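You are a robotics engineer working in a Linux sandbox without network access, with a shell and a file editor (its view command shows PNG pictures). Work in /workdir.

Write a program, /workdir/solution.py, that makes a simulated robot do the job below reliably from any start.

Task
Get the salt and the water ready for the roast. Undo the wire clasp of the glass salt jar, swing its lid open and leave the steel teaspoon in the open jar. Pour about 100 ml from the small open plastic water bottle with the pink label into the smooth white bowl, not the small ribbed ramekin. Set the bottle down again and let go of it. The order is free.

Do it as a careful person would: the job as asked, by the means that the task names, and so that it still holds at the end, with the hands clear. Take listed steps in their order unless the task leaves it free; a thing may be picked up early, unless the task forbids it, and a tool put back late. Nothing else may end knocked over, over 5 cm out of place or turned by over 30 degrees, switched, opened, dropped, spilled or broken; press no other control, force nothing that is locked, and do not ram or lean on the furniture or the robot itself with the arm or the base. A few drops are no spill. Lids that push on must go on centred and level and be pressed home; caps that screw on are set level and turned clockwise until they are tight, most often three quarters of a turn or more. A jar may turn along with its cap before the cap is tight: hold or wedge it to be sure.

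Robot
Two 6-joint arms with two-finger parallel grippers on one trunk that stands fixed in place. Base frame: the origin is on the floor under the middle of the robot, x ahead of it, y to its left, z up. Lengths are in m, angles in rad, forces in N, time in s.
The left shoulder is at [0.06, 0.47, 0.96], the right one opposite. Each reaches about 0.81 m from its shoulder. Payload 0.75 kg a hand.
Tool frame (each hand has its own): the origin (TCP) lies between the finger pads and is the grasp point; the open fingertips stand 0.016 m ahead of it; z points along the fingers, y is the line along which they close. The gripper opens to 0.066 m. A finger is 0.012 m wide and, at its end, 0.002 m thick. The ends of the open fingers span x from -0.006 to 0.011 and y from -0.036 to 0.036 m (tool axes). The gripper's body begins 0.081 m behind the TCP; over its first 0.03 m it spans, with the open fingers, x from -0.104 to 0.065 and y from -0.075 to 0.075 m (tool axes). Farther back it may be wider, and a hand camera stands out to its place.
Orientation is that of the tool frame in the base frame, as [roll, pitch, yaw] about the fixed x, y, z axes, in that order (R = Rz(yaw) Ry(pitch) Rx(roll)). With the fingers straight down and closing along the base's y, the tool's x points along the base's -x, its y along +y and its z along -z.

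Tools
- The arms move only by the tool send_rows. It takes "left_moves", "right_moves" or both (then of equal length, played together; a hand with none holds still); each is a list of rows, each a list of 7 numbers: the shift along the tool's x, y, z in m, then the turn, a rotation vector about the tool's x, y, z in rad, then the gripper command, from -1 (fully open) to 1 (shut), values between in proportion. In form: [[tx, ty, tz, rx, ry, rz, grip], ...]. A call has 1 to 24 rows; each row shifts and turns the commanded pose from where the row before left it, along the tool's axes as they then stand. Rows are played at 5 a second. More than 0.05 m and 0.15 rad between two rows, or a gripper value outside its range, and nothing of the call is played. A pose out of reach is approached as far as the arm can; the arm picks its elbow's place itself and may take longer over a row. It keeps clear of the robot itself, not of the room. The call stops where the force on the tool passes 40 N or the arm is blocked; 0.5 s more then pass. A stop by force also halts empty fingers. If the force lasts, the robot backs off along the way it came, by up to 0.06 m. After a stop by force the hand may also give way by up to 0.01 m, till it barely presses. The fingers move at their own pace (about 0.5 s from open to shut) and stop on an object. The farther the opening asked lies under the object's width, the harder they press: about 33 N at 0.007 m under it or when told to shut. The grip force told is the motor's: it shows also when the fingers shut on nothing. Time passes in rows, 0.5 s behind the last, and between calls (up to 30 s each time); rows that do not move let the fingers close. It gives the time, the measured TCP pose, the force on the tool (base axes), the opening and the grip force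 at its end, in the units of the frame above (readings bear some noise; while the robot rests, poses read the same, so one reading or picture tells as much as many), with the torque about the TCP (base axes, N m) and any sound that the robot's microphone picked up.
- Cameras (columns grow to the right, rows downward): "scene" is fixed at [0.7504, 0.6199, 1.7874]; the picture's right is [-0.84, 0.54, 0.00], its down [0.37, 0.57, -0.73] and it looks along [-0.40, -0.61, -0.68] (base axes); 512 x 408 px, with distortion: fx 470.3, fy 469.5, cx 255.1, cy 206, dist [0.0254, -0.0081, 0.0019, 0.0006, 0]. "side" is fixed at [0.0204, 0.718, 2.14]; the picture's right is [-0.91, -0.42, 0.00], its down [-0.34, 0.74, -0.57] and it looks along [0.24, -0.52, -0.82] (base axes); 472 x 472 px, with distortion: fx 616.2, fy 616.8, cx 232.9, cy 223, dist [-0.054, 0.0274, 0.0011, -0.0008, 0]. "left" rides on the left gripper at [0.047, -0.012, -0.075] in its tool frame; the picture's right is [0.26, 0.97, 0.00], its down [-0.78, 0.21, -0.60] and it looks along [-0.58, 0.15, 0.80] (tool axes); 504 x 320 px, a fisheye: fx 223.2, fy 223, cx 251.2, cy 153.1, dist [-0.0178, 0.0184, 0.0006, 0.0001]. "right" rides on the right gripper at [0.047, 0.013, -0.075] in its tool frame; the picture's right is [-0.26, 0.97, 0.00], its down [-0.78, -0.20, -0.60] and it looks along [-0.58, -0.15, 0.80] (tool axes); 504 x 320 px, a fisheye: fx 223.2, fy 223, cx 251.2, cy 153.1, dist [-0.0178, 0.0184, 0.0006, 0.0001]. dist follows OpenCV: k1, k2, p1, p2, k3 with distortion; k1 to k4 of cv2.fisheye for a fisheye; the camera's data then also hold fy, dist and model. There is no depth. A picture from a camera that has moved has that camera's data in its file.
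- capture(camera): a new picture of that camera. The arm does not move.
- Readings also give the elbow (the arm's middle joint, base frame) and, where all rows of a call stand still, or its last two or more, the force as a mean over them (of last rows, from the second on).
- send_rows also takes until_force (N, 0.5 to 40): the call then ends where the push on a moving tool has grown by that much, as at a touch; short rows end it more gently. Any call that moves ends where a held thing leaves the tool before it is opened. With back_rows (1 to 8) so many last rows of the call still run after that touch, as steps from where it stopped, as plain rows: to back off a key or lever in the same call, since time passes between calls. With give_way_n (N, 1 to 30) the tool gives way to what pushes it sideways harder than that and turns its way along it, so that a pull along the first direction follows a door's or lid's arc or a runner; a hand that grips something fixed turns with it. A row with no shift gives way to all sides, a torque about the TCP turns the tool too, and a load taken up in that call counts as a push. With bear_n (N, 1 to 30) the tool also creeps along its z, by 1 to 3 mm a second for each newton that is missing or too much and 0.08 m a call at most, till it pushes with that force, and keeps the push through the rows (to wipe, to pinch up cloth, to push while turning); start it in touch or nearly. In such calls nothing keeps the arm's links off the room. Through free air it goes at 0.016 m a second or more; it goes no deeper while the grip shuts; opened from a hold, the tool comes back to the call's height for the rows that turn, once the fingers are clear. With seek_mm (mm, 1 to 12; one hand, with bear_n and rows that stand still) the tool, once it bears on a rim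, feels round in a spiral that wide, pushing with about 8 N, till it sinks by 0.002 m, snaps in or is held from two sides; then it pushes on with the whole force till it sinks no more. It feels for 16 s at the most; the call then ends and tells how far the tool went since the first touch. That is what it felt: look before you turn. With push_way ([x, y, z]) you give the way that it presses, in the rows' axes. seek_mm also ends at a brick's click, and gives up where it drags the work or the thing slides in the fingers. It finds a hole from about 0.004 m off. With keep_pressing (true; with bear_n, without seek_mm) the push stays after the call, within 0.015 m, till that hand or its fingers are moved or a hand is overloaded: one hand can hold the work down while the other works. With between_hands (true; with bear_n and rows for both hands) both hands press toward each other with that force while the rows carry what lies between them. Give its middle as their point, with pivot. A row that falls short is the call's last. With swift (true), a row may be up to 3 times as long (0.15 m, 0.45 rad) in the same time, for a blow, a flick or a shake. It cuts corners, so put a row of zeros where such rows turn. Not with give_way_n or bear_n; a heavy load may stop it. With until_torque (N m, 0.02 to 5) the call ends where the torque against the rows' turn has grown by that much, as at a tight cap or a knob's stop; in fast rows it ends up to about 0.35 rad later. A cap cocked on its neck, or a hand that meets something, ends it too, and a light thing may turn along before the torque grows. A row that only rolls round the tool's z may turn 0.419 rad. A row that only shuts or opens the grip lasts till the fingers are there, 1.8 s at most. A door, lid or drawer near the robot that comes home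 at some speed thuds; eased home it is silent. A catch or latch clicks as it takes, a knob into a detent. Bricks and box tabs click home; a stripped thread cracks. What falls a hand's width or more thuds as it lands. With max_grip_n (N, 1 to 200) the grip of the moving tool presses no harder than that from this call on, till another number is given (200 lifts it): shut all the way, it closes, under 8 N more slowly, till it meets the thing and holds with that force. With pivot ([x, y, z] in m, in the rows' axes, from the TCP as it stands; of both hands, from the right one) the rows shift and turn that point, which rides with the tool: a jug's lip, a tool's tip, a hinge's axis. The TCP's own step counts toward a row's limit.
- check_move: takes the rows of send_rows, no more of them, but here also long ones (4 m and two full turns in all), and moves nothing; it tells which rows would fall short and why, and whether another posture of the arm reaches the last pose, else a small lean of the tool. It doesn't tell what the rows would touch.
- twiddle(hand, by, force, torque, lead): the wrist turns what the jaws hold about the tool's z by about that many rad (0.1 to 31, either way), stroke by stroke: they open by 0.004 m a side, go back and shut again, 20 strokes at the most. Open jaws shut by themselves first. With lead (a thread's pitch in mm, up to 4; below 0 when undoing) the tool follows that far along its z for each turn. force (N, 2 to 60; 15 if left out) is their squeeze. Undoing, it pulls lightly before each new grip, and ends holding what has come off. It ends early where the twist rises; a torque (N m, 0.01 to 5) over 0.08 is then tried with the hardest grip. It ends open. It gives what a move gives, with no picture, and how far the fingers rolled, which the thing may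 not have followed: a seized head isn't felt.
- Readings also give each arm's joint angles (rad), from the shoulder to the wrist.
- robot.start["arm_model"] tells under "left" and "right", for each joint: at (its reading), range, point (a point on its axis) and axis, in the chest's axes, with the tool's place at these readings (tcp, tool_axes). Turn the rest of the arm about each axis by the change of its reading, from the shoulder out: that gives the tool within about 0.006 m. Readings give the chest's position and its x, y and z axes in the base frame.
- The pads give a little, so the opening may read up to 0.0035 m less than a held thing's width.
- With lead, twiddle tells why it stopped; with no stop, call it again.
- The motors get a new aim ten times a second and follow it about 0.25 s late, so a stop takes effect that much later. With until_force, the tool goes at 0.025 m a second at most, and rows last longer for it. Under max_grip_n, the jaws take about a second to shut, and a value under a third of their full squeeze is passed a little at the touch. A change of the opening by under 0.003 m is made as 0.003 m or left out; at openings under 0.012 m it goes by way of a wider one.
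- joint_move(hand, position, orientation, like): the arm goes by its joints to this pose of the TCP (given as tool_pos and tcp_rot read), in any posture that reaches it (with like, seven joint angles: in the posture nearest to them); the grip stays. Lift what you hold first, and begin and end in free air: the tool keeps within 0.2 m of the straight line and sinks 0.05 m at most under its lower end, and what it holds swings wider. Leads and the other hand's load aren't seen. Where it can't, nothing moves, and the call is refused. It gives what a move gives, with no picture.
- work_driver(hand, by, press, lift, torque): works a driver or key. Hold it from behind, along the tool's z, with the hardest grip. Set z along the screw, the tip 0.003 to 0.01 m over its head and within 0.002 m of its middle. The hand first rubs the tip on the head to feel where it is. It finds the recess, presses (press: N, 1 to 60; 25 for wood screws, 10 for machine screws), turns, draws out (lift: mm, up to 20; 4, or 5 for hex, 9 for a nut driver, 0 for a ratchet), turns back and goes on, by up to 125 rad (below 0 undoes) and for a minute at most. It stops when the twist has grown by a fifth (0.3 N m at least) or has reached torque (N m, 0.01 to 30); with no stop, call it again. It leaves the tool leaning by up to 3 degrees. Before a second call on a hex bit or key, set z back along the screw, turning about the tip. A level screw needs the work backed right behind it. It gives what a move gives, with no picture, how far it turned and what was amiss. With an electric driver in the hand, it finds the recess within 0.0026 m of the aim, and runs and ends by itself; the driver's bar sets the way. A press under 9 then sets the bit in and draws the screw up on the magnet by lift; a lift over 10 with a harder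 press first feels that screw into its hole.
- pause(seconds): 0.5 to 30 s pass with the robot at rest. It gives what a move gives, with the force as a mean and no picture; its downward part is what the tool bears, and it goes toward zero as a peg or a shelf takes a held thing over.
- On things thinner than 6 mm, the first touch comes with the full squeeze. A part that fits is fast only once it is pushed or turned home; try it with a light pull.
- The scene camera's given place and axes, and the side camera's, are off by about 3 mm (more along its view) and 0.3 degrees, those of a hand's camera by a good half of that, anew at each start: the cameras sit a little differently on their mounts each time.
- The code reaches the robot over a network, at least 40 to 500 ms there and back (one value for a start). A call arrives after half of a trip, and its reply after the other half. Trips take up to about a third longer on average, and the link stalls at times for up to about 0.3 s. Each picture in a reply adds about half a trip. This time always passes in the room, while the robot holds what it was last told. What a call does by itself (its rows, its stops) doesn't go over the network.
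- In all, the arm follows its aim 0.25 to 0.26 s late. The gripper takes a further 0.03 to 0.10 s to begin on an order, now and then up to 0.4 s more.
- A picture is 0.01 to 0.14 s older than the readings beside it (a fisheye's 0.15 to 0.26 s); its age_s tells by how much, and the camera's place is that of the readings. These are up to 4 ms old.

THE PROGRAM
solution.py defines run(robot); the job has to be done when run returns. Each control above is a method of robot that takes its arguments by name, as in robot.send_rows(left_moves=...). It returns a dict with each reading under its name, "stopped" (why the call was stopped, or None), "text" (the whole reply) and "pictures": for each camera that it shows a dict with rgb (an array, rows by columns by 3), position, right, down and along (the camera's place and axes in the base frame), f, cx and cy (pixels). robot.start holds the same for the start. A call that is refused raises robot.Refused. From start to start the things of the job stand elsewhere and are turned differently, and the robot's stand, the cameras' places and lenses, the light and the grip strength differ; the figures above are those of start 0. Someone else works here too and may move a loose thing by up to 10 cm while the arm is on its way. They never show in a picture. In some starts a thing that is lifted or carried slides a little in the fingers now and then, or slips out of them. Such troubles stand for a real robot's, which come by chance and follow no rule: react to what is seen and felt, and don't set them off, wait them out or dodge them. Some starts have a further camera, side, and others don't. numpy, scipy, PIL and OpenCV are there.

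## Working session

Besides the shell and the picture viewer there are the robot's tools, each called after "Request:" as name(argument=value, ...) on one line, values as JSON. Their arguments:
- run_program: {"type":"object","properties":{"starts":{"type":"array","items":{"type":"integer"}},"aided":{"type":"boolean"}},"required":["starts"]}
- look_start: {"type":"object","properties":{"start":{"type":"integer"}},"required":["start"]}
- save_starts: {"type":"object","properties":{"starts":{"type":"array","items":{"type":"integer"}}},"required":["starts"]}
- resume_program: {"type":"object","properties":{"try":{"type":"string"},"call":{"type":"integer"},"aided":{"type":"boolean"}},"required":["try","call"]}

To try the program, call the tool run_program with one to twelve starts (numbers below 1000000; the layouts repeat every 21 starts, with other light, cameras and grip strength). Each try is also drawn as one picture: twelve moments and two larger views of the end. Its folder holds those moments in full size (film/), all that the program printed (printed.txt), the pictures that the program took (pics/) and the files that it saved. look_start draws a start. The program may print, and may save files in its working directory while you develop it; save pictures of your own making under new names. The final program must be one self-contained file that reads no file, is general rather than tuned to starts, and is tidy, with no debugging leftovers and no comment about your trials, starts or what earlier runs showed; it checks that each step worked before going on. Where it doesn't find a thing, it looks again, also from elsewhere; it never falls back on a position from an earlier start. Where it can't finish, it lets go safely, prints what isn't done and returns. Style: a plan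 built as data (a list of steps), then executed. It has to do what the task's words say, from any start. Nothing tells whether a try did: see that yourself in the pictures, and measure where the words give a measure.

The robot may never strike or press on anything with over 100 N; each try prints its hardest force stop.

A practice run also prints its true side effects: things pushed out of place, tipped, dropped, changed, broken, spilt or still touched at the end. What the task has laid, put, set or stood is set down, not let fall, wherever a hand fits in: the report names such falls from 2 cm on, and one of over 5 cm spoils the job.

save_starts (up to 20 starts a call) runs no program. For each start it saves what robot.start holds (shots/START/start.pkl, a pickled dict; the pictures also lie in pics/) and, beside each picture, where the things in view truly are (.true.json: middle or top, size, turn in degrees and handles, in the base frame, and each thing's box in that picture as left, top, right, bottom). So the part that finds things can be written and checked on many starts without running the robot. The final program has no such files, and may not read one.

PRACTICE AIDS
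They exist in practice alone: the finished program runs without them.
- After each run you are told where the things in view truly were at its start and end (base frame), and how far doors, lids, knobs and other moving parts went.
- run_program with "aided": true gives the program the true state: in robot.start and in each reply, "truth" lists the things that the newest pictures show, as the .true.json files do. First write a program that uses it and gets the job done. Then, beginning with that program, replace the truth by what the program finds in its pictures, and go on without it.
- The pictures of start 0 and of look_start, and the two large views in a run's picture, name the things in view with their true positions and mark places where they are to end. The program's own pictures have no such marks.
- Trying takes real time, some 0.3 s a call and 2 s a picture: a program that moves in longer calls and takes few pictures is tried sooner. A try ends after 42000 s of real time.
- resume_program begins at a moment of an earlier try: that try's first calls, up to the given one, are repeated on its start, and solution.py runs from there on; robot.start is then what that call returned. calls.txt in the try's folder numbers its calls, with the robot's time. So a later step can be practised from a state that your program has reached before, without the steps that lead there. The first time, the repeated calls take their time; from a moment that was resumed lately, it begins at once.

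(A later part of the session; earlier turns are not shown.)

View /workdir/v/a.png

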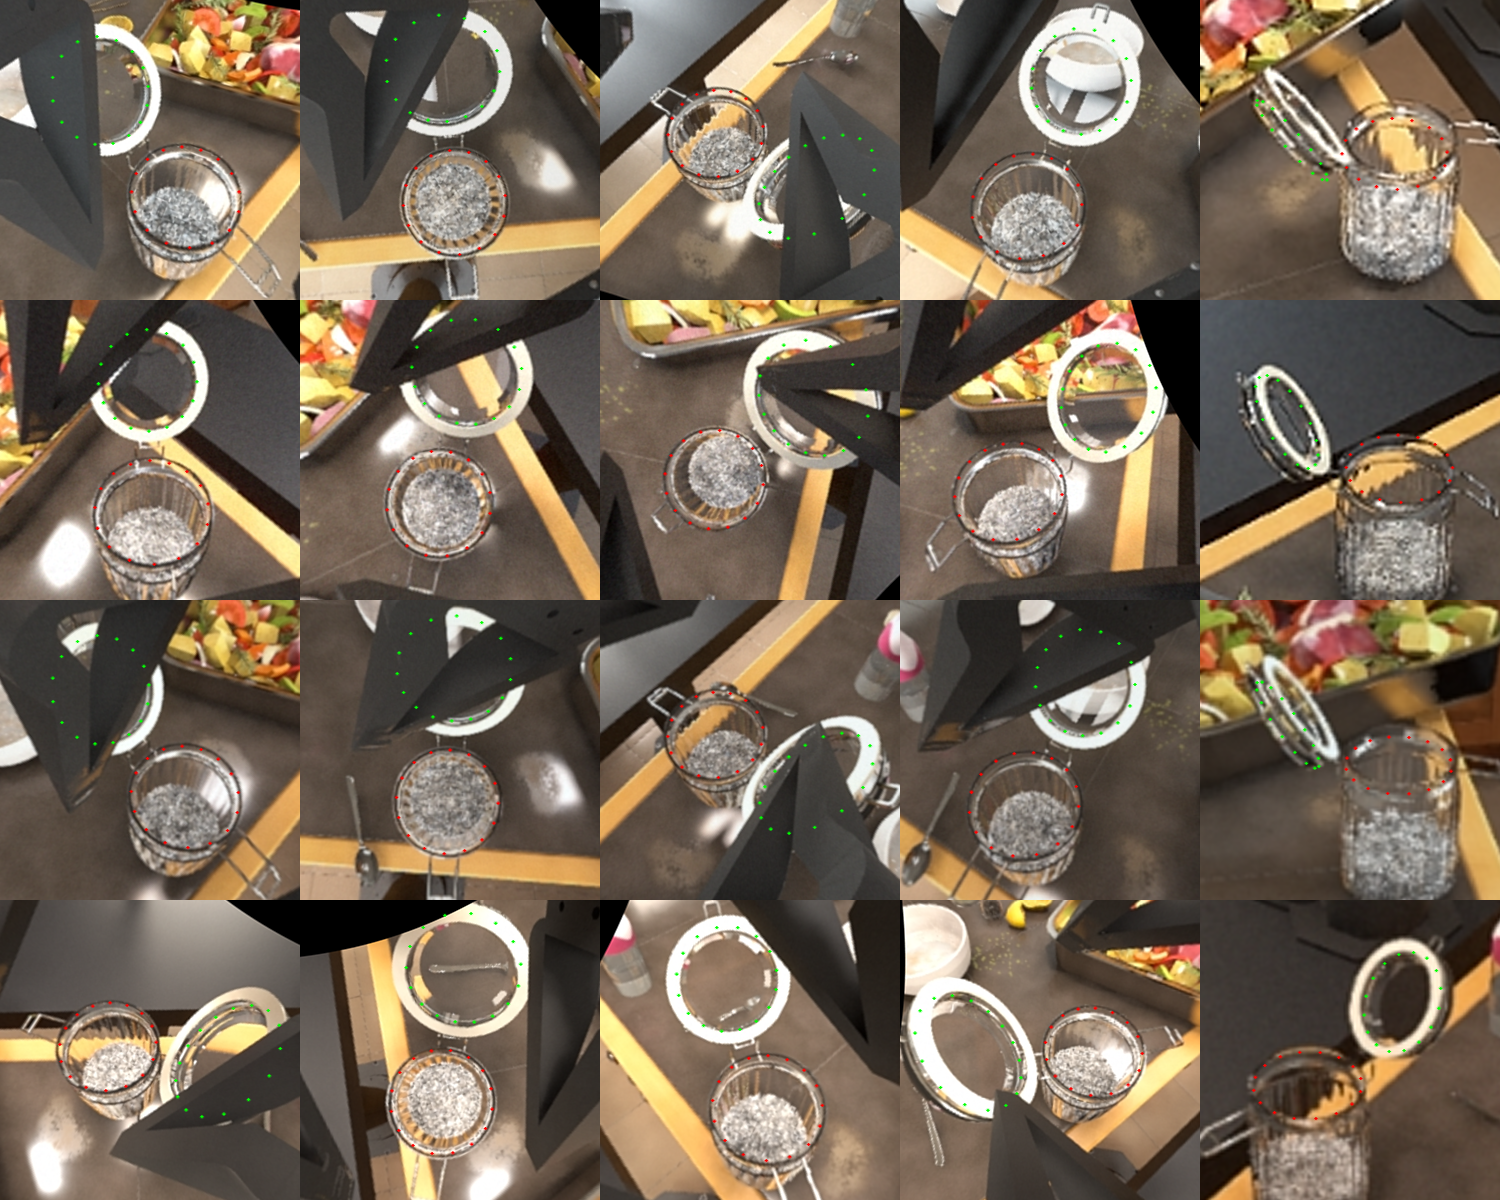

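```bash
cd /workdir; wc -l src/*.py; cat src/a_geom.py src/b_arm.py
```

```text
  205 src/a_geom.py
  187 src/b_arm.py
  109 src/c_calib.py
  158 src/d_room.py
   52 src/dev.py
  151 src/e_find.py
  230 src/f_fit.py
  254 src/g_plan.py
  187 src/h_job.py
  255 src/i_water.py
  110 src/j_jar.py
   46 src/k_spoon.py
   46 src/l_run.py
 1990 total
"""Open the salt jar, stand the teaspoon in it and pour 100 ml of water into the white bowl."""
import collections
import functools
import itertools

import cv2
import numpy as np
from scipy import ndimage
from scipy.optimize import least_squares
from scipy.sparse.csgraph import dijkstra
from scipy.spatial.transform import Rotation

# ---------------------------------------------------------------- geometry

UP = np.array([0.0, 0.0, 1.0])
TABLE = 0.89


def unit(v):
    v = np.asarray(v, float)
    return v / np.linalg.norm(v, axis=-1, keepdims=True)


def rot(vector):
    return Rotation.from_rotvec(vector).as_matrix()


def rotvec(matrix):
    return Rotation.from_matrix(matrix).as_rotvec()


def rot_y(a):
    c, s = np.cos(a), np.sin(a)
    return np.array([[c, 0, s], [0, 1, 0], [-s, 0, c]])


def rot_z(a):
    c, s = np.cos(a), np.sin(a)
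    return np.array([[c, -s, 0], [s, c, 0], [0, 0, 1]])


def heading(a):
    return np.stack([np.cos(a), np.sin(a), np.zeros_like(a)], -1)


def bearing(v):
    return np.arctan2(v[..., 1], v[..., 0])


def wrap(a):
    return (a + np.pi) % (2 * np.pi) - np.pi


def at_height(xy, z):
    return np.array([xy[0], xy[1], z])


def tilted(azimuth, tilt, roll=0.0):
    """Tool axes with the fingers tilted from straight down toward the azimuth, then rolled."""
    return rot_z(azimuth) @ rot_y(np.pi - tilt) @ rot_z(roll)


def climb(score, start, reach, n=7, rounds=4):
    """The best guess near start and its score, sought on ever finer grids. score takes many guesses."""
    best, reach = np.array(start, float), np.array(reach, float)
    n = np.broadcast_to(n, best.shape)
    grid = np.array(list(itertools.product(*(np.linspace(-1, 1, k) for k in n))))
    for _ in range(rounds):
        guesses = best + grid * reach
        values = score(guesses)
        best, reach = guesses[values.argmax()], reach * 2 / np.maximum(n - 1, 1)
    return best, values.max()


def circle(centre, radius, z, n=48):
    return at_height(centre, z) + radius * heading(np.arange(n) * 2 * np.pi / n)


# ---------------------------------------------------------------- kinematics
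# Joints: waist, shoulder, elbow, forearm roll, wrist pitch, wrist roll, signed as on the right arm.

SHOULDER = {"left": np.array([0.06, 0.47, 0.96]), "right": np.array([0.06, -0.47, 0.96])}
JOINT_SIGN = {"left": np.array([-1, 1, 1, -1, 1, -1]), "right": np.ones(6)}
UPPER_ARM, FOREARM, HAND, UPPER_ARM_KINK = 0.3058, 0.3, 0.2, 0.1959
JOINT_LOW = np.array([-3.054, -1.815, 0.035, -3.054, -1.832, -3.054])
JOINT_HIGH = np.array([3.054, 1.221, 3.106, 3.054, 2.199, 3.054])


def links(side, q):
    """Elbow, wrist, TCP and tool axes at the joint angles q."""
    waist = rot_z(q[0])
    elbow = SHOULDER[side] + UPPER_ARM * waist @ rot_y(q[1] + UPPER_ARM_KINK)[:, 2]
    forearm = waist @ rot_y(q[1] + q[2])
    wrist = elbow + FOREARM * forearm[:, 2]
    axes = forearm @ rot_z(q[3]) @ rot_y(q[4]) @ rot_z(q[5])
    return elbow, wrist, wrist + HAND * axes[:, 2], axes


def forward(side, q):
    return links(side, q)[2:]


def postures(side, p, axes, margin=0.0):
    """All joint angles, at least margin inside their ranges, that put the tool at this pose."""
    w = p - HAND * axes[:, 2] - SHOULDER[side]
    d = np.linalg.norm(w)
    if not 0.1 < d < UPPER_ARM + FOREARM:
        return []
    waist, lean = bearing(w), np.arctan2(np.hypot(w[0], w[1]), w[2])
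    upper = lean - np.arccos((UPPER_ARM**2 + d * d - FOREARM**2) / (2 * UPPER_ARM * d))
    lower = lean + np.arccos((FOREARM**2 + d * d - UPPER_ARM**2) / (2 * FOREARM * d))
    m = (rot_z(waist) @ rot_y(lower)).T @ axes
    shoulder = upper - UPPER_ARM_KINK
    found = [np.array([waist, shoulder, lower - shoulder, np.arctan2(s * m[1, 2], s * m[0, 2]),
                       s * np.arccos(np.clip(m[2, 2], -1, 1)), np.arctan2(s * m[2, 1], -s * m[2, 0])])
             for s in (1, -1)]
    return [q for q in found if (q > JOINT_LOW + margin).all() and (q < JOINT_HIGH - margin).all()]


def posture_near(side, p, axes, like, margin=0.0):
    return min(postures(side, p, axes, margin), key=lambda q: np.abs(q - like).sum(), default=None)


# ---------------------------------------------------------------- cameras

def pick(image, pixels, outside=0.0):
    """The image's values between its pixels."""
    return ndimage.map_coordinates(image, [pixels[..., 1], pixels[..., 0]], np.float32, order=1, cval=outside)


def blur(image, sigma):
    return cv2.GaussianBlur(image, (0, 0), sigma)


def disc(size):
    return cv2.getStructuringElement(cv2.MORPH_ELLIPSE, (size, size))


class View:
    """One picture with its lens and the place that it was taken from."""

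    def __init__(self, picture, name, joints=None):
        self.name, self.joints, self.rgb = name, joints, np.asarray(picture["rgb"])
        u, _, vt = np.linalg.svd(np.column_stack([picture[k] for k in ("right", "down", "along")]))
        self.told = np.array(picture["position"], float), u @ vt
        self.p, self.axes = self.told
        self.fisheye = picture.get("model") == "fisheye"
        self.focus = np.array([picture["f"], picture.get("fy", picture["f"])], float)
        self.centre = np.array([picture["cx"], picture["cy"]], float)
        self.dist = np.array(picture.get("dist", np.zeros(5)), float)
        self.free = np.ones(self.rgb.shape[:2], np.uint8)

    def shade(self):
        """Brightness on a log scale, on which contrasts do not depend on the exposure."""
        return np.log(self.rgb.mean(2, dtype=np.float32) + 15)

    def colours(self):
        return [np.log(self.rgb[..., i].astype(np.float32) + 15) for i in range(3)]

    def pink(self):
        r, g, b = np.moveaxis(blur(self.rgb.astype(np.float32), 0.6), -1, 0)
        return np.clip(np.minimum(r - g, 2.5 * (b - g)) / (r + 25) / 0.3, 0, 1)

    def wires(self):
        """Thin bright lines, from 0 to 1."""
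        line = cv2.morphologyEx(blur(self.shade, 0.6), cv2.MORPH_TOPHAT, disc(7))
        return line / (line + 0.25)

    def _stretch(self, angle):
        return np.polyval([*self.dist[3::-1], 1.0], angle * angle)

    def project(self, points):
        v = (np.asarray(points, float) - self.p) @ self.axes
        if self.fisheye:
            r = np.hypot(v[..., 0], v[..., 1]) + 1e-12
            angle = np.minimum(np.arctan2(r, v[..., 2]), 1.6)
            return v[..., :2] * (angle * self._stretch(angle) / r)[..., None] * self.focus + self.centre
        x, y = (np.clip(v[..., i] / np.maximum(v[..., 2], 1e-6), -1.2, 1.2) for i in (0, 1))
        k1, k2, p1, p2, k3 = self.dist
        r2 = x * x + y * y
        gain = 1 + r2 * (k1 + r2 * (k2 + r2 * k3))
        return np.stack([x * gain + 2 * p1 * x * y + p2 * (r2 + 2 * x * x),
                         y * gain + 2 * p2 * x * y + p1 * (r2 + 2 * y * y)], -1) * self.focus + self.centre

    def sights(self, pixels):
        """Unit rays through the pixels, in the camera's own axes."""
        m = (np.asarray(pixels, float) - self.centre) / self.focus
        if self.fisheye:
            angle = r = np.linalg.norm(m, axis=-1, keepdims=True) + 1e-12
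            for _ in range(8):
                angle = r / self._stretch(angle)
            return np.concatenate([m * np.sin(angle) / r, np.cos(angle)], -1)
        m = cv2.undistortPoints(m.reshape(-1, 1, 2), np.eye(3), self.dist).reshape(m.shape)
        return unit(np.concatenate([m, np.ones_like(m[..., :1])], -1))

    def rays(self, pixels):
        return self.sights(pixels) @ self.axes.T

    def at_level(self, pixels, z):
        rays = self.rays(pixels)
        return self.p + rays * ((z - self.p[2]) / rays[..., 2:])
# ---------------------------------------------------------------- arms

OPEN, SHUT, WIDEST = -1.0, 1.0, 0.066
HALF_PLAY = np.array([0.002, 0.012, 0.009, 0.003, 0.006, 0.003])  # joint lag that friction causes
SAG = np.array([0.0, 0.007, 0.004, 0.0, 0.003, 0.0])
LONGEST_SWING = np.array([0.8, 0.6, 0.7, 1.0, 0.8, 1.5])
STRETCHED = 1.15  # with the elbow straighter than this, friction alone can read as the force that stops a move


class Trouble(Exception):
    """A step could not be done."""


def opening(gap):
    return float(np.clip(1 - 2 * gap / WIDEST, OPEN, SHUT))


def between(start, end, step, turn):
    """Poses on the straight way from start (left out) to end."""
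    (p, a), (goal, b) = start, end
    twist = rotvec(a.T @ b)
    n = max(1, int(np.ceil(max(np.linalg.norm(goal - p) / step, np.linalg.norm(twist) / turn))))
    return [(p + (goal - p) * t, a @ rot(twist * t)) for t in np.arange(1, n + 1) / n]


class Arm:
    """One arm, steered in true joint angles: its readings plus the offsets that calibration finds."""

    def __init__(self, robot, side):
        self.robot, self.side, self.reply = robot, side, robot.start
        self.offset, self.mount = np.zeros(6), np.zeros(6)
        self.grip = OPEN
        self.way = np.zeros(6)
        self.trim = -SAG
        self.goal = self.readings()
        self.aim = forward(side, self.goal)
        self.mounted = View(robot.start["pictures"][side], side).told, self.aim

    def read(self, name):
        return self.reply[f"{self.side}_{name}"]

    def readings(self):
        """The joint angles as read, sharpened by the finer reading of the tool's pose."""
        q = np.delete(np.array(self.read("joint angles"), float), 2) * JOINT_SIGN[self.side]
        axes = Rotation.from_euler("xyz", self.read("tcp_rot")).as_matrix()
        exact = posture_near(self.side, np.array(self.read("tool_pos"), float), axes, q)
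        return q if exact is None or np.abs(exact - q).max() > 0.006 else exact

    def joints(self):
        return self.readings() + self.offset

    def pose(self):
        return forward(self.side, self.joints())

    def target(self):
        """The pose that the arm was last sent to."""
        return forward(self.side, self.goal + self.offset)

    def _order(self, q):
        """The joint command that brings the arm to q, with friction and sag made up for."""
        step = q - self.offset - self.goal
        self.way = np.where(np.abs(step) > 0.001, np.sign(step), self.way)
        self.goal = q - self.offset
        return np.clip(self.goal + self.trim + self.way * HALF_PLAY, JOINT_LOW + 0.02, JOINT_HIGH - 0.02)

    def _rows(self, q):
        rows = []
        for p, axes in between(self.aim, forward(self.side, self._order(q)), 0.049, 0.148):
            rows.append([*self.aim[1].T @ (p - self.aim[0]), *rotvec(self.aim[1].T @ axes), self.grip])
            self.aim = p, axes
        return rows

    def _stopped(self):
        if self.reply["stopped"]:
            self.goal, self.way = self.readings(), np.zeros(6)
            self.aim = forward(self.side, self.goal + self.trim)
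        return self.reply["stopped"]

    def _stopped_by_friction(self):
        return "passed its limit" in (self.reply["stopped"] or "") and self.goal[2] < STRETCHED

    def _send(self, path, rest, options):
        rows = [row for q in path for row in self._rows(q)]
        rows += [[0.0] * 6 + [self.grip]] * rest
        for part in np.array_split(np.array(rows), -(-len(rows) // 24)):
            self.reply = self.robot.send_rows(**{f"{self.side}_moves": part.tolist()}, **options)
            if self._stopped():
                break

    def play(self, path, rest=1, **options):
        """Go through true joint angles, about one a row. Returns why it stopped, or None."""
        for _ in range(3):
            self._send(path, rest, options)
            if not self._stopped_by_friction():
                break
            if len(path):
                reached = np.abs(np.array(path) - self.joints()).sum(1).argmin()
                ahead = [self.joints(), *path[reached:]]
                path = [q for a, b in zip(ahead, ahead[1:]) for q in np.linspace(a, b, 4)[1:]]
        return self.reply["stopped"]

    def path_through(self, poses, step=0.02, turn=0.08):
        q, start, path = self.goal + self.offset, self.target(), []
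        for end in poses:
            for p, axes in between(start, end, step, turn):
                last, q = q, posture_near(self.side, p, axes, q)
                if q is None or np.abs(q - last).max() > 0.6:
                    raise Trouble(f"the {self.side} arm cannot follow the way")
                path.append(q)
            start = end
        return path

    def follow(self, poses, step=0.02, turn=0.08, **options):
        return self.play(self.path_through(poses, step, turn), **options)

    def _joint_move(self, q):
        before, order = self.goal, self._order(q)
        p, axes = forward(self.side, order)
        try:
            self.reply = self.robot.joint_move(
                hand=self.side, position=p.tolist(), orientation=Rotation.from_matrix(axes).as_euler("xyz").tolist(),
                like=np.insert(order * JOINT_SIGN[self.side], 2, 0.0).tolist())
        except self.robot.Refused:
            self.goal = before
            return self.play(np.linspace(before + self.offset, q, 13)[1:])
        self.aim = p, axes
        return self._stopped()

    def swing(self, q):
        """Go to q by the joints, through free air."""
        for share in (1, 0.25, 0.1):
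            start = self.goal + self.offset
            n = int(np.abs((q - start) / (share * LONGEST_SWING)).max()) + 1
            stopped = any(self._joint_move(goal) for goal in np.linspace(start, q, n + 1)[1:])
            if not self._stopped_by_friction():
                break
        if stopped:
            raise Trouble(f"the {self.side} arm was stopped on its way: {self.reply['stopped']}")
        self.play([])
        self.learn()

    def learn(self):
        """In free air, take what the arm misses its goal by into the trim."""
        self.trim = np.clip(self.trim + self.goal - self.readings(), -0.08, 0.08)
        self.goal = self.readings()

    def settle(self, p, axes, within=0.0012, tries=4):
        """Close in on a nearby pose in free air."""
        for _ in range(tries):
            self.learn()
            now = self.pose()
            if np.linalg.norm(now[0] - p) < within and np.linalg.norm(rotvec(now[1].T @ axes)) < 0.012:
                break
            self.follow([(p, axes)])
        else:
            self.learn()

    def move(self, p, axes=None, step=0.02, within=0.0012):
        """Go straight to a pose through free air."""
        axes = self.target()[1] if axes is None else axes
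        stopped = self.follow([(p, axes)], step)
        if stopped:
            raise Trouble(f"the {self.side} hand was stopped on its way: {stopped}")
        self.settle(p, axes, within)

    def set_grip(self, grip, rows=3, **options):
        self.grip = grip
        self.play([], rest=rows, **options)
        return self.read("finger_gap")

    def look(self):
        """A picture from the hand, with the true poses of the camera and the tool."""
        view = View(self.robot.capture(camera=self.side)["pictures"][self.side], self.side)
        (eye, eye_axes), (p, axes) = self.mounted
        change = view.told[1] @ eye_axes.T
        view.joints = posture_near(self.side, view.told[0] + change @ (p - eye), change @ axes, self.readings())
        if view.joints is None or np.abs(view.joints - self.readings()).max() > 0.02:
            view.joints = self.readings()
        mask_hand(view)
        self.place(view)
        return view

    def place(self, view):
        view.tool = forward(self.side, view.joints + self.offset)
        view.p, view.axes = true_camera(view, self.offset, self.mount)
```

```bash
cd /workdir; cat src/c_calib.py src/d_room.py
```

```text
# ---------------------------------------------------------------- self-calibration

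# What the open fingers hide of the right hand's picture, in focal lengths from its centre.
FINGER_SHADOWS = ([(-0.33, -0.19), (-0.25, -0.07), (-0.33, 0.65), (-0.36, 1.2), (-1.6, 1.2), (-1.6, 0.2),
                   (-1.0, 0.12), (-0.72, 0.11)],
                  [(0.27, -0.34), (0.29, -0.19), (0.61, 0.56), (0.8, 1.2), (1.6, 1.2), (1.6, -0.3),
                   (1.0, -0.29), (0.85, -0.25)])
# Corners of an open finger's inner face, in tool axes, and the edges between them.
PAD_CORNERS = np.array([[0.0095, 0.0332, 0.0171], [-0.0008, 0.0323, 0.0147], [-0.0252, 0.0391, -0.0523],
                        [0.0025, 0.0343, -0.0027], [-0.0164, 0.0393, -0.0556], [0.0099, 0.0389, -0.0425],
                        [0.0169, 0.0397, -0.0558], [0.0205, 0.0347, -0.041]])
PAD_EDGES = [(0, 1), (1, 2), (3, 4), (3, 5), (4, 6), (0, 7)]
OFFSET_SPREAD = np.radians([0.4, 0.4, 0.4, 3.0, 3.0, 3.0])
MOUNT_TURN_SPREAD = np.radians([0.17, 0.17, 0.17])


def mask_hand(view):
    """Leave only what the lens shows beside the open fingers."""
    view.free[:] = 0
    cv2.circle(view.free, tuple(np.int32(view.centre)), int(1.09 * view.focus[0]), 1, -1)
    mirror = [1 if view.name == "right" else -1, 1]
    for outline in FINGER_SHADOWS:
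        cv2.fillPoly(view.free, [np.int32(np.array(outline) * mirror * view.focus + view.centre)], 0)


def true_camera(view, offset, mount):
    read_p, read_axes = forward(view.name, view.joints)
    true_p, true_axes = forward(view.name, view.joints + offset)
    change = true_axes @ read_axes.T
    axes = change @ view.told[1]
    return true_p + change @ (view.told[0] - read_p) + true_axes @ mount[:3], axes @ rot(mount[3:])


def mount_shift(views):
    """How far the hand's camera sits from its told place, by where it sees the open fingers."""
    edges = np.mean([np.minimum(np.hypot(*np.gradient(blur(v.shade, 0.8))), 0.15) for v in views], 0)
    outline = np.vstack([np.linspace(PAD_CORNERS[i], PAD_CORNERS[j], 14)[2:-2] for i, j in PAD_EDGES])
    outline = np.vstack([outline, outline * [1, -1, 1]])
    view = views[0]
    p, axes = forward(view.name, view.joints)
    told = np.mean([(v.told[0] - forward(v.name, v.joints)[0]) @ forward(v.name, v.joints)[1] for v in views], 0)
    view.p, view.axes = p + axes @ told, view.told[1]
    shift = np.zeros(3)
    for soft, reach in ((blur(edges, 2.0), 0.006), (blur(edges, 0.7), 0.0015)):
        shift, _ = climb(lambda s: pick(soft, view.project(p + (outline - s[:, None]) @ axes.T)).mean(1),
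                         shift, [reach] * 3, 9, 3)
    return shift


def features(view):
    grey = cv2.cvtColor(view.rgb, cv2.COLOR_RGB2GRAY)
    points, looks = cv2.SIFT_create(1200, contrastThreshold=0.012).detectAndCompute(grey, view.free)
    if len(points) < 20:
        return np.zeros((0, 3)), np.zeros((0, 128))
    return view.sights(np.array([k.pt for k in points]) - 0.25), np.sqrt(looks / looks.sum(1, keepdims=True))


def common_sights(a, b, features_a, features_b):
    """Sights of the same spots in two views."""
    (sights_a, looks_a), (sights_b, looks_b) = features_a, features_b
    if min(len(sights_a), len(sights_b)) == 0:
        return sights_a[:0], sights_b[:0]
    alike = looks_a @ looks_b.T
    planes = unit(np.cross(a.p - b.p, sights_b @ b.axes.T))
    alike[np.abs(sights_a @ a.axes.T @ planes.T) > 0.2] = 0
    each, best, back = np.arange(len(alike)), alike.argmax(1), alike.argmax(0)
    first = alike[each, best]
    alike[each, best] = 0
    keep = (back[best] == each) & (1 - first < 0.6 * (1 - alike.max(1)))
    return sights_a[keep], sights_b[best[keep]]


def calibrate(arm, views):
    """Find the arm's joint offsets from spots that its camera saw from several places."""
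    found = [features(v) for v in views]
    pairs = [(i, j, *common_sights(views[i], views[j], found[i], found[j]))
             for i, j in itertools.combinations(range(len(views)), 2)
             if np.linalg.norm(views[i].p - views[j].p) > 0.03]
    pairs = [(i, j, a[::1 + len(a) // 80], b[::1 + len(a) // 80]) for i, j, a, b in pairs if len(a) >= 12]
    if len(pairs) < 4:
        raise Trouble(f"the {arm.side} camera sees too little to calibrate the arm")
    shift = mount_shift(views)

    def unknowns(x):
        return x[:6] * OFFSET_SPREAD, np.r_[shift, x[6:] * MOUNT_TURN_SPREAD]

    def misses(x):
        cameras = [true_camera(v, *unknowns(x)) for v in views]
        out = []
        for i, j, a, b in pairs:
            line = unit(cameras[i][0] - cameras[j][0])
            across_a, across_b = np.cross(line, a @ cameras[i][1].T), np.cross(line, b @ cameras[j][1].T)
            size = np.sqrt((across_a**2).sum(1) + (across_b**2).sum(1))
            out.append(np.cross(across_a, across_b) @ line / size)
        return np.concatenate(out)

    def cost(x, scale):
        e = misses(x) / scale
        return np.r_[np.sign(e) * np.sqrt(np.log1p(e * e)) / 3, x]

    x = np.zeros(9)
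    for scale in (0.03, 0.01, 0.004, 0.0025):
        x = least_squares(cost, x, args=(scale,), max_nfev=15).x
    arm.offset, arm.mount = unknowns(x)
    for view in views:
        arm.place(view)
    return np.median(np.abs(misses(x)))


# ---------------------------------------------------------------- keeping clear of things

# Balls (x, y, z, radius) in tool axes that cover the hand, and spots on one finger from its pad outward.
HAND_BALLS = np.array([[-0.082, 0, -0.105, 0.03], [-0.045, 0, -0.118, 0.022], [0.047, 0, -0.082, 0.024],
                       [0.012, 0.058, -0.085, 0.026], [0.012, -0.058, -0.085, 0.026],
                       [0.012, 0.025, -0.09, 0.03], [0.012, -0.025, -0.09, 0.03],
                       [0, 0, -0.12, 0.034], [0, 0, -0.16, 0.034], [0, 0, -0.2, 0.042]])
FINGER_BALLS = np.array([[x, y, 0.016 - d, 0] for d in (0, 0.008, 0.018, 0.03, 0.045, 0.065)
                         for x, y in ((-0.001 - 0.36 * d, 0), (0.0095 + 0.19 * d, 0),
                                      (-0.001 - 0.15 * d, 0.002 + 0.36 * d), (0.0095 + 0.19 * d, 0.002 + 0.36 * d))])
FINGERTIP = np.array([0.004, 0.0, 0.016])
EYE, SIGHT = np.array([0.0474, 0.0, -0.0757]), 0.72  # the camera, and its angle to the fingers
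NO_BALLS, NO_POSTS = np.zeros((0, 4)), np.zeros((0, 5))
BACK_ROW = 0.79  # tall things stand beyond this x
ANY = -1.0  # for a thing that the fingers are meant to meet
PARKED = np.array([0.0, -0.75, 1.75, 0.0, 1.75, 0.0])


def posts(spots, radius, top, bottom=0.0):
    spots = np.atleast_2d(spots)
    return np.column_stack(np.broadcast_arrays(spots[:, 0], spots[:, 1], radius, top, bottom))


def placed(balls, p, axes):
    """Balls given in tool axes, at one or many tool poses."""
    centres = p[..., None, :] + balls[:, :3] @ np.swapaxes(axes, -1, -2)
    return np.concatenate([centres, np.broadcast_to(balls[:, 3:], (*centres.shape[:-1], 1))], -1)


def finger_balls(gap):
    one = FINGER_BALLS + [0, gap / 2, 0, 0]
    return np.vstack([one, one * [1, -1, 1, 1]])


def apart(balls, things):
    """The least room between any of the balls and any of the posts near them."""
    spots = balls.reshape(-1, 4)[:, :2]
    things = things[(np.maximum(spots.min(0) - things[:, :2], things[:, :2] - spots.max(0)).max(1) < things[:, 2] + 0.11)]
    b = balls[..., None, :]
    aside = np.hypot(b[..., 0] - things[:, 0], b[..., 1] - things[:, 1]) - things[:, 2]
    above = np.maximum(b[..., 2] - things[:, 3], things[:, 4] - b[..., 2])
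    room = np.hypot(np.maximum(aside, 0), np.maximum(above, 0)) + np.minimum(np.maximum(aside, above), 0)
    return (room - b[..., 3]).min((-1, -2), initial=1.0)


def burden(q, mass):
    """A cost for reaching so far out that the shoulder may not lift the arm and this mass from rest."""
    reach = [(p - SHOULDER["left"]) @ heading(q[0]) for p in links("left", q)[:3]]
    moment = 9.81 * np.dot([0.825, 0.91, 0.41 + mass], reach)
    return 3 * max(moment - 10.6, 0) ** 2


def strain(path, mass):
    """How awkward a way of the arm is: near a straight wrist or elbow, the ends of its joints or of its strength."""
    q = np.array(path)
    wrist, elbow = np.abs(q[:, 4]).min(), q[:, 2].min()
    ends = np.minimum(q - JOINT_LOW, JOINT_HIGH - q)[:, [0, 1, 3, 4, 5]].min()
    if wrist < 0.2 or elbow < 0.42 or q[:, 2].max() > 2.75 or ends < 0.06 or np.ptp(np.sign(q[:, 4])):
        return np.inf
    return (2 * max(0.4 - wrist, 0) + 1.5 * max(1.0 - elbow, 0) + 2 * max(0.2 - ends, 0)
            + burden(q[q[:, 2].argmin()], mass))


class Room:
    """What stands on the counter, each thing as upright posts (x, y, radius, top, bottom)."""

    def __init__(self):
        self.things = {"counter": posts((0, 0), 9.0, TABLE), "back row": posts((BACK_ROW + 50, 0), 50.0, 2.0)}

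    def clearance(self, side, path, gap=WIDEST, load=NO_BALLS, touch=()):
        """The arm's least room at each posture. touch tells how near fingers and load may come to some things."""
        elbow, wrist, p, axes = map(np.array, zip(*(links(side, q) for q in path)))
        forearm = np.insert(np.linspace(elbow, wrist, 7, axis=1)[:, :-1], 3, 0.036, -1)
        body = np.concatenate([forearm, placed(HAND_BALLS, p, axes)], 1)
        ends = placed(np.vstack([finger_balls(gap), load]), p, axes)
        other = posts(SHOULDER[side] * [1, -1, 1] + [0.08, 0, 0], 0.17, 2.0)
        room = apart(body, np.vstack([other, *self.things.values()]))
        room = np.minimum(room, apart(ends, np.vstack([v for k, v in self.things.items() if k not in touch])))
        for name in touch:
            if touch[name] > ANY:
                room = np.where(apart(ends, self.things[name]) < touch[name], -1.0, room)
        return room

    def judge(self, side, poses, mass=0.0, **hand):
        """The cost of the best way of the arm through these poses, and its postures there."""
        best = np.inf, None
        if not postures(side, *poses[-1]):
            return best
        for q in postures(side, *poses[0]):
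            path = [q]
            for pose in poses[1:]:
                q = posture_near(side, *pose, path[-1])
                if q is None or np.abs(q - path[-1]).max() > 1.2:
                    break
                path.append(q)
            else:
                cost = strain(path, mass)
                if cost < best[0]:
                    room = self.clearance(side, path, **hand).min()
                    cost += 50 * max(0.025 - room, 0) if room > 0.008 else np.inf
                    best = min(best, (cost, path), key=lambda way: way[0])
        return best

    def route(self, side, start, goal, upright=None, **hand):
        """Postures to swing through from start to goal. upright is a tool direction to keep pointing up."""
        ends = np.array([start, goal])
        at_ends = self.clearance(side, ends, **hand)

        def free(a, b):
            path = np.linspace(a, b, 3 + int(np.abs((b - a) / LONGEST_SWING).max() * 16))
            eased = at_ends - 0.003 + 0.03 * np.abs(path[:, None] - ends).max(-1)
            if upright is not None and min((forward(side, q)[1] @ upright)[2] for q in path) < 0.75:
                return False
            return (self.clearance(side, path, **hand) >= np.minimum(eased.min(1), 0.03)).all()

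        stops = [start, goal, PARKED]
        for end in ends:
            p, axes = forward(side, end)
            home = unit((SHOULDER[side] - p) * [1, 1, 0])
            for up, back in itertools.product((0.05, 0.12, 0.22), (0.0, 0.08, 0.18)):
                stops += postures(side, p + up * UP + back * home, axes, 0.05)
            stops += [np.maximum(end - [0, by, 0, 0, 0, 0], JOINT_LOW + 0.05) for by in (0.15, 0.45)]
        for between_ends, by in itertools.product(np.linspace(start, goal, 5)[1:-1], (0.1, 0.25, 0.5)):
            stops.append(np.maximum(between_ends - [0, by, 0, 0, 0, 0], JOINT_LOW + 0.05))
        stops = np.array(stops)
        tips = np.array([forward(side, q)[0] for q in stops])
        lengths = (np.abs((stops[:, None] - stops) / LONGEST_SWING).max(-1) + 0.2
                   + (10 if "load" in hand else 2) * np.linalg.norm(tips[:, None] - tips, axis=-1)
                   + 8 * np.maximum(1.0 - stops[:, 2], 0))
        checked = set()
        while True:
            total, before = dijkstra(lengths, indices=1, return_predecessors=True)
            if np.isinf(total[0]):
                raise Trouble(f"the {side} arm has no free way to where it is needed")
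            way = [0]
            while way[-1] != 1:
                way.append(before[way[-1]])
            for a, b in zip(way, way[1:]):
                if (a, b) not in checked and not free(stops[a], stops[b]):
                    lengths[a, b] = lengths[b, a] = 0
                    break
                checked.add((a, b))
            else:
                return stops[way[1:]]

    def viewpoint(self, side, like, target, distance, elevation, azimuth):
        """A posture that shows the target between the open fingers, from about that direction."""
        options = []
        for turn, drop, roll in itertools.product(np.radians([0, 20, -20, 45, -45, 75, -75]),
                                                  np.radians([0, 12, -12, 25, 40]), np.radians(range(-180, 180, 30))):
            gaze = tilted(azimuth + turn + np.pi, np.pi / 2 - min(elevation - drop, np.pi / 2), roll)
            axes = gaze @ rot_y(SIGHT)
            options += [(abs(turn) * np.cos(elevation) + abs(drop) + 0.04 * np.abs(q - like).sum() + max(1 - q[2], 0), q)
                        for q in postures(side, target - distance * gaze[:, 2] - axes @ EYE, axes, 0.08)
                        if abs(q[4]) > 0.15 and q[2] > 0.35]
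        return next((q for _, q in sorted(options, key=lambda o: o[0]) if self.clearance(side, [q])[0] > 0.025), None)
```

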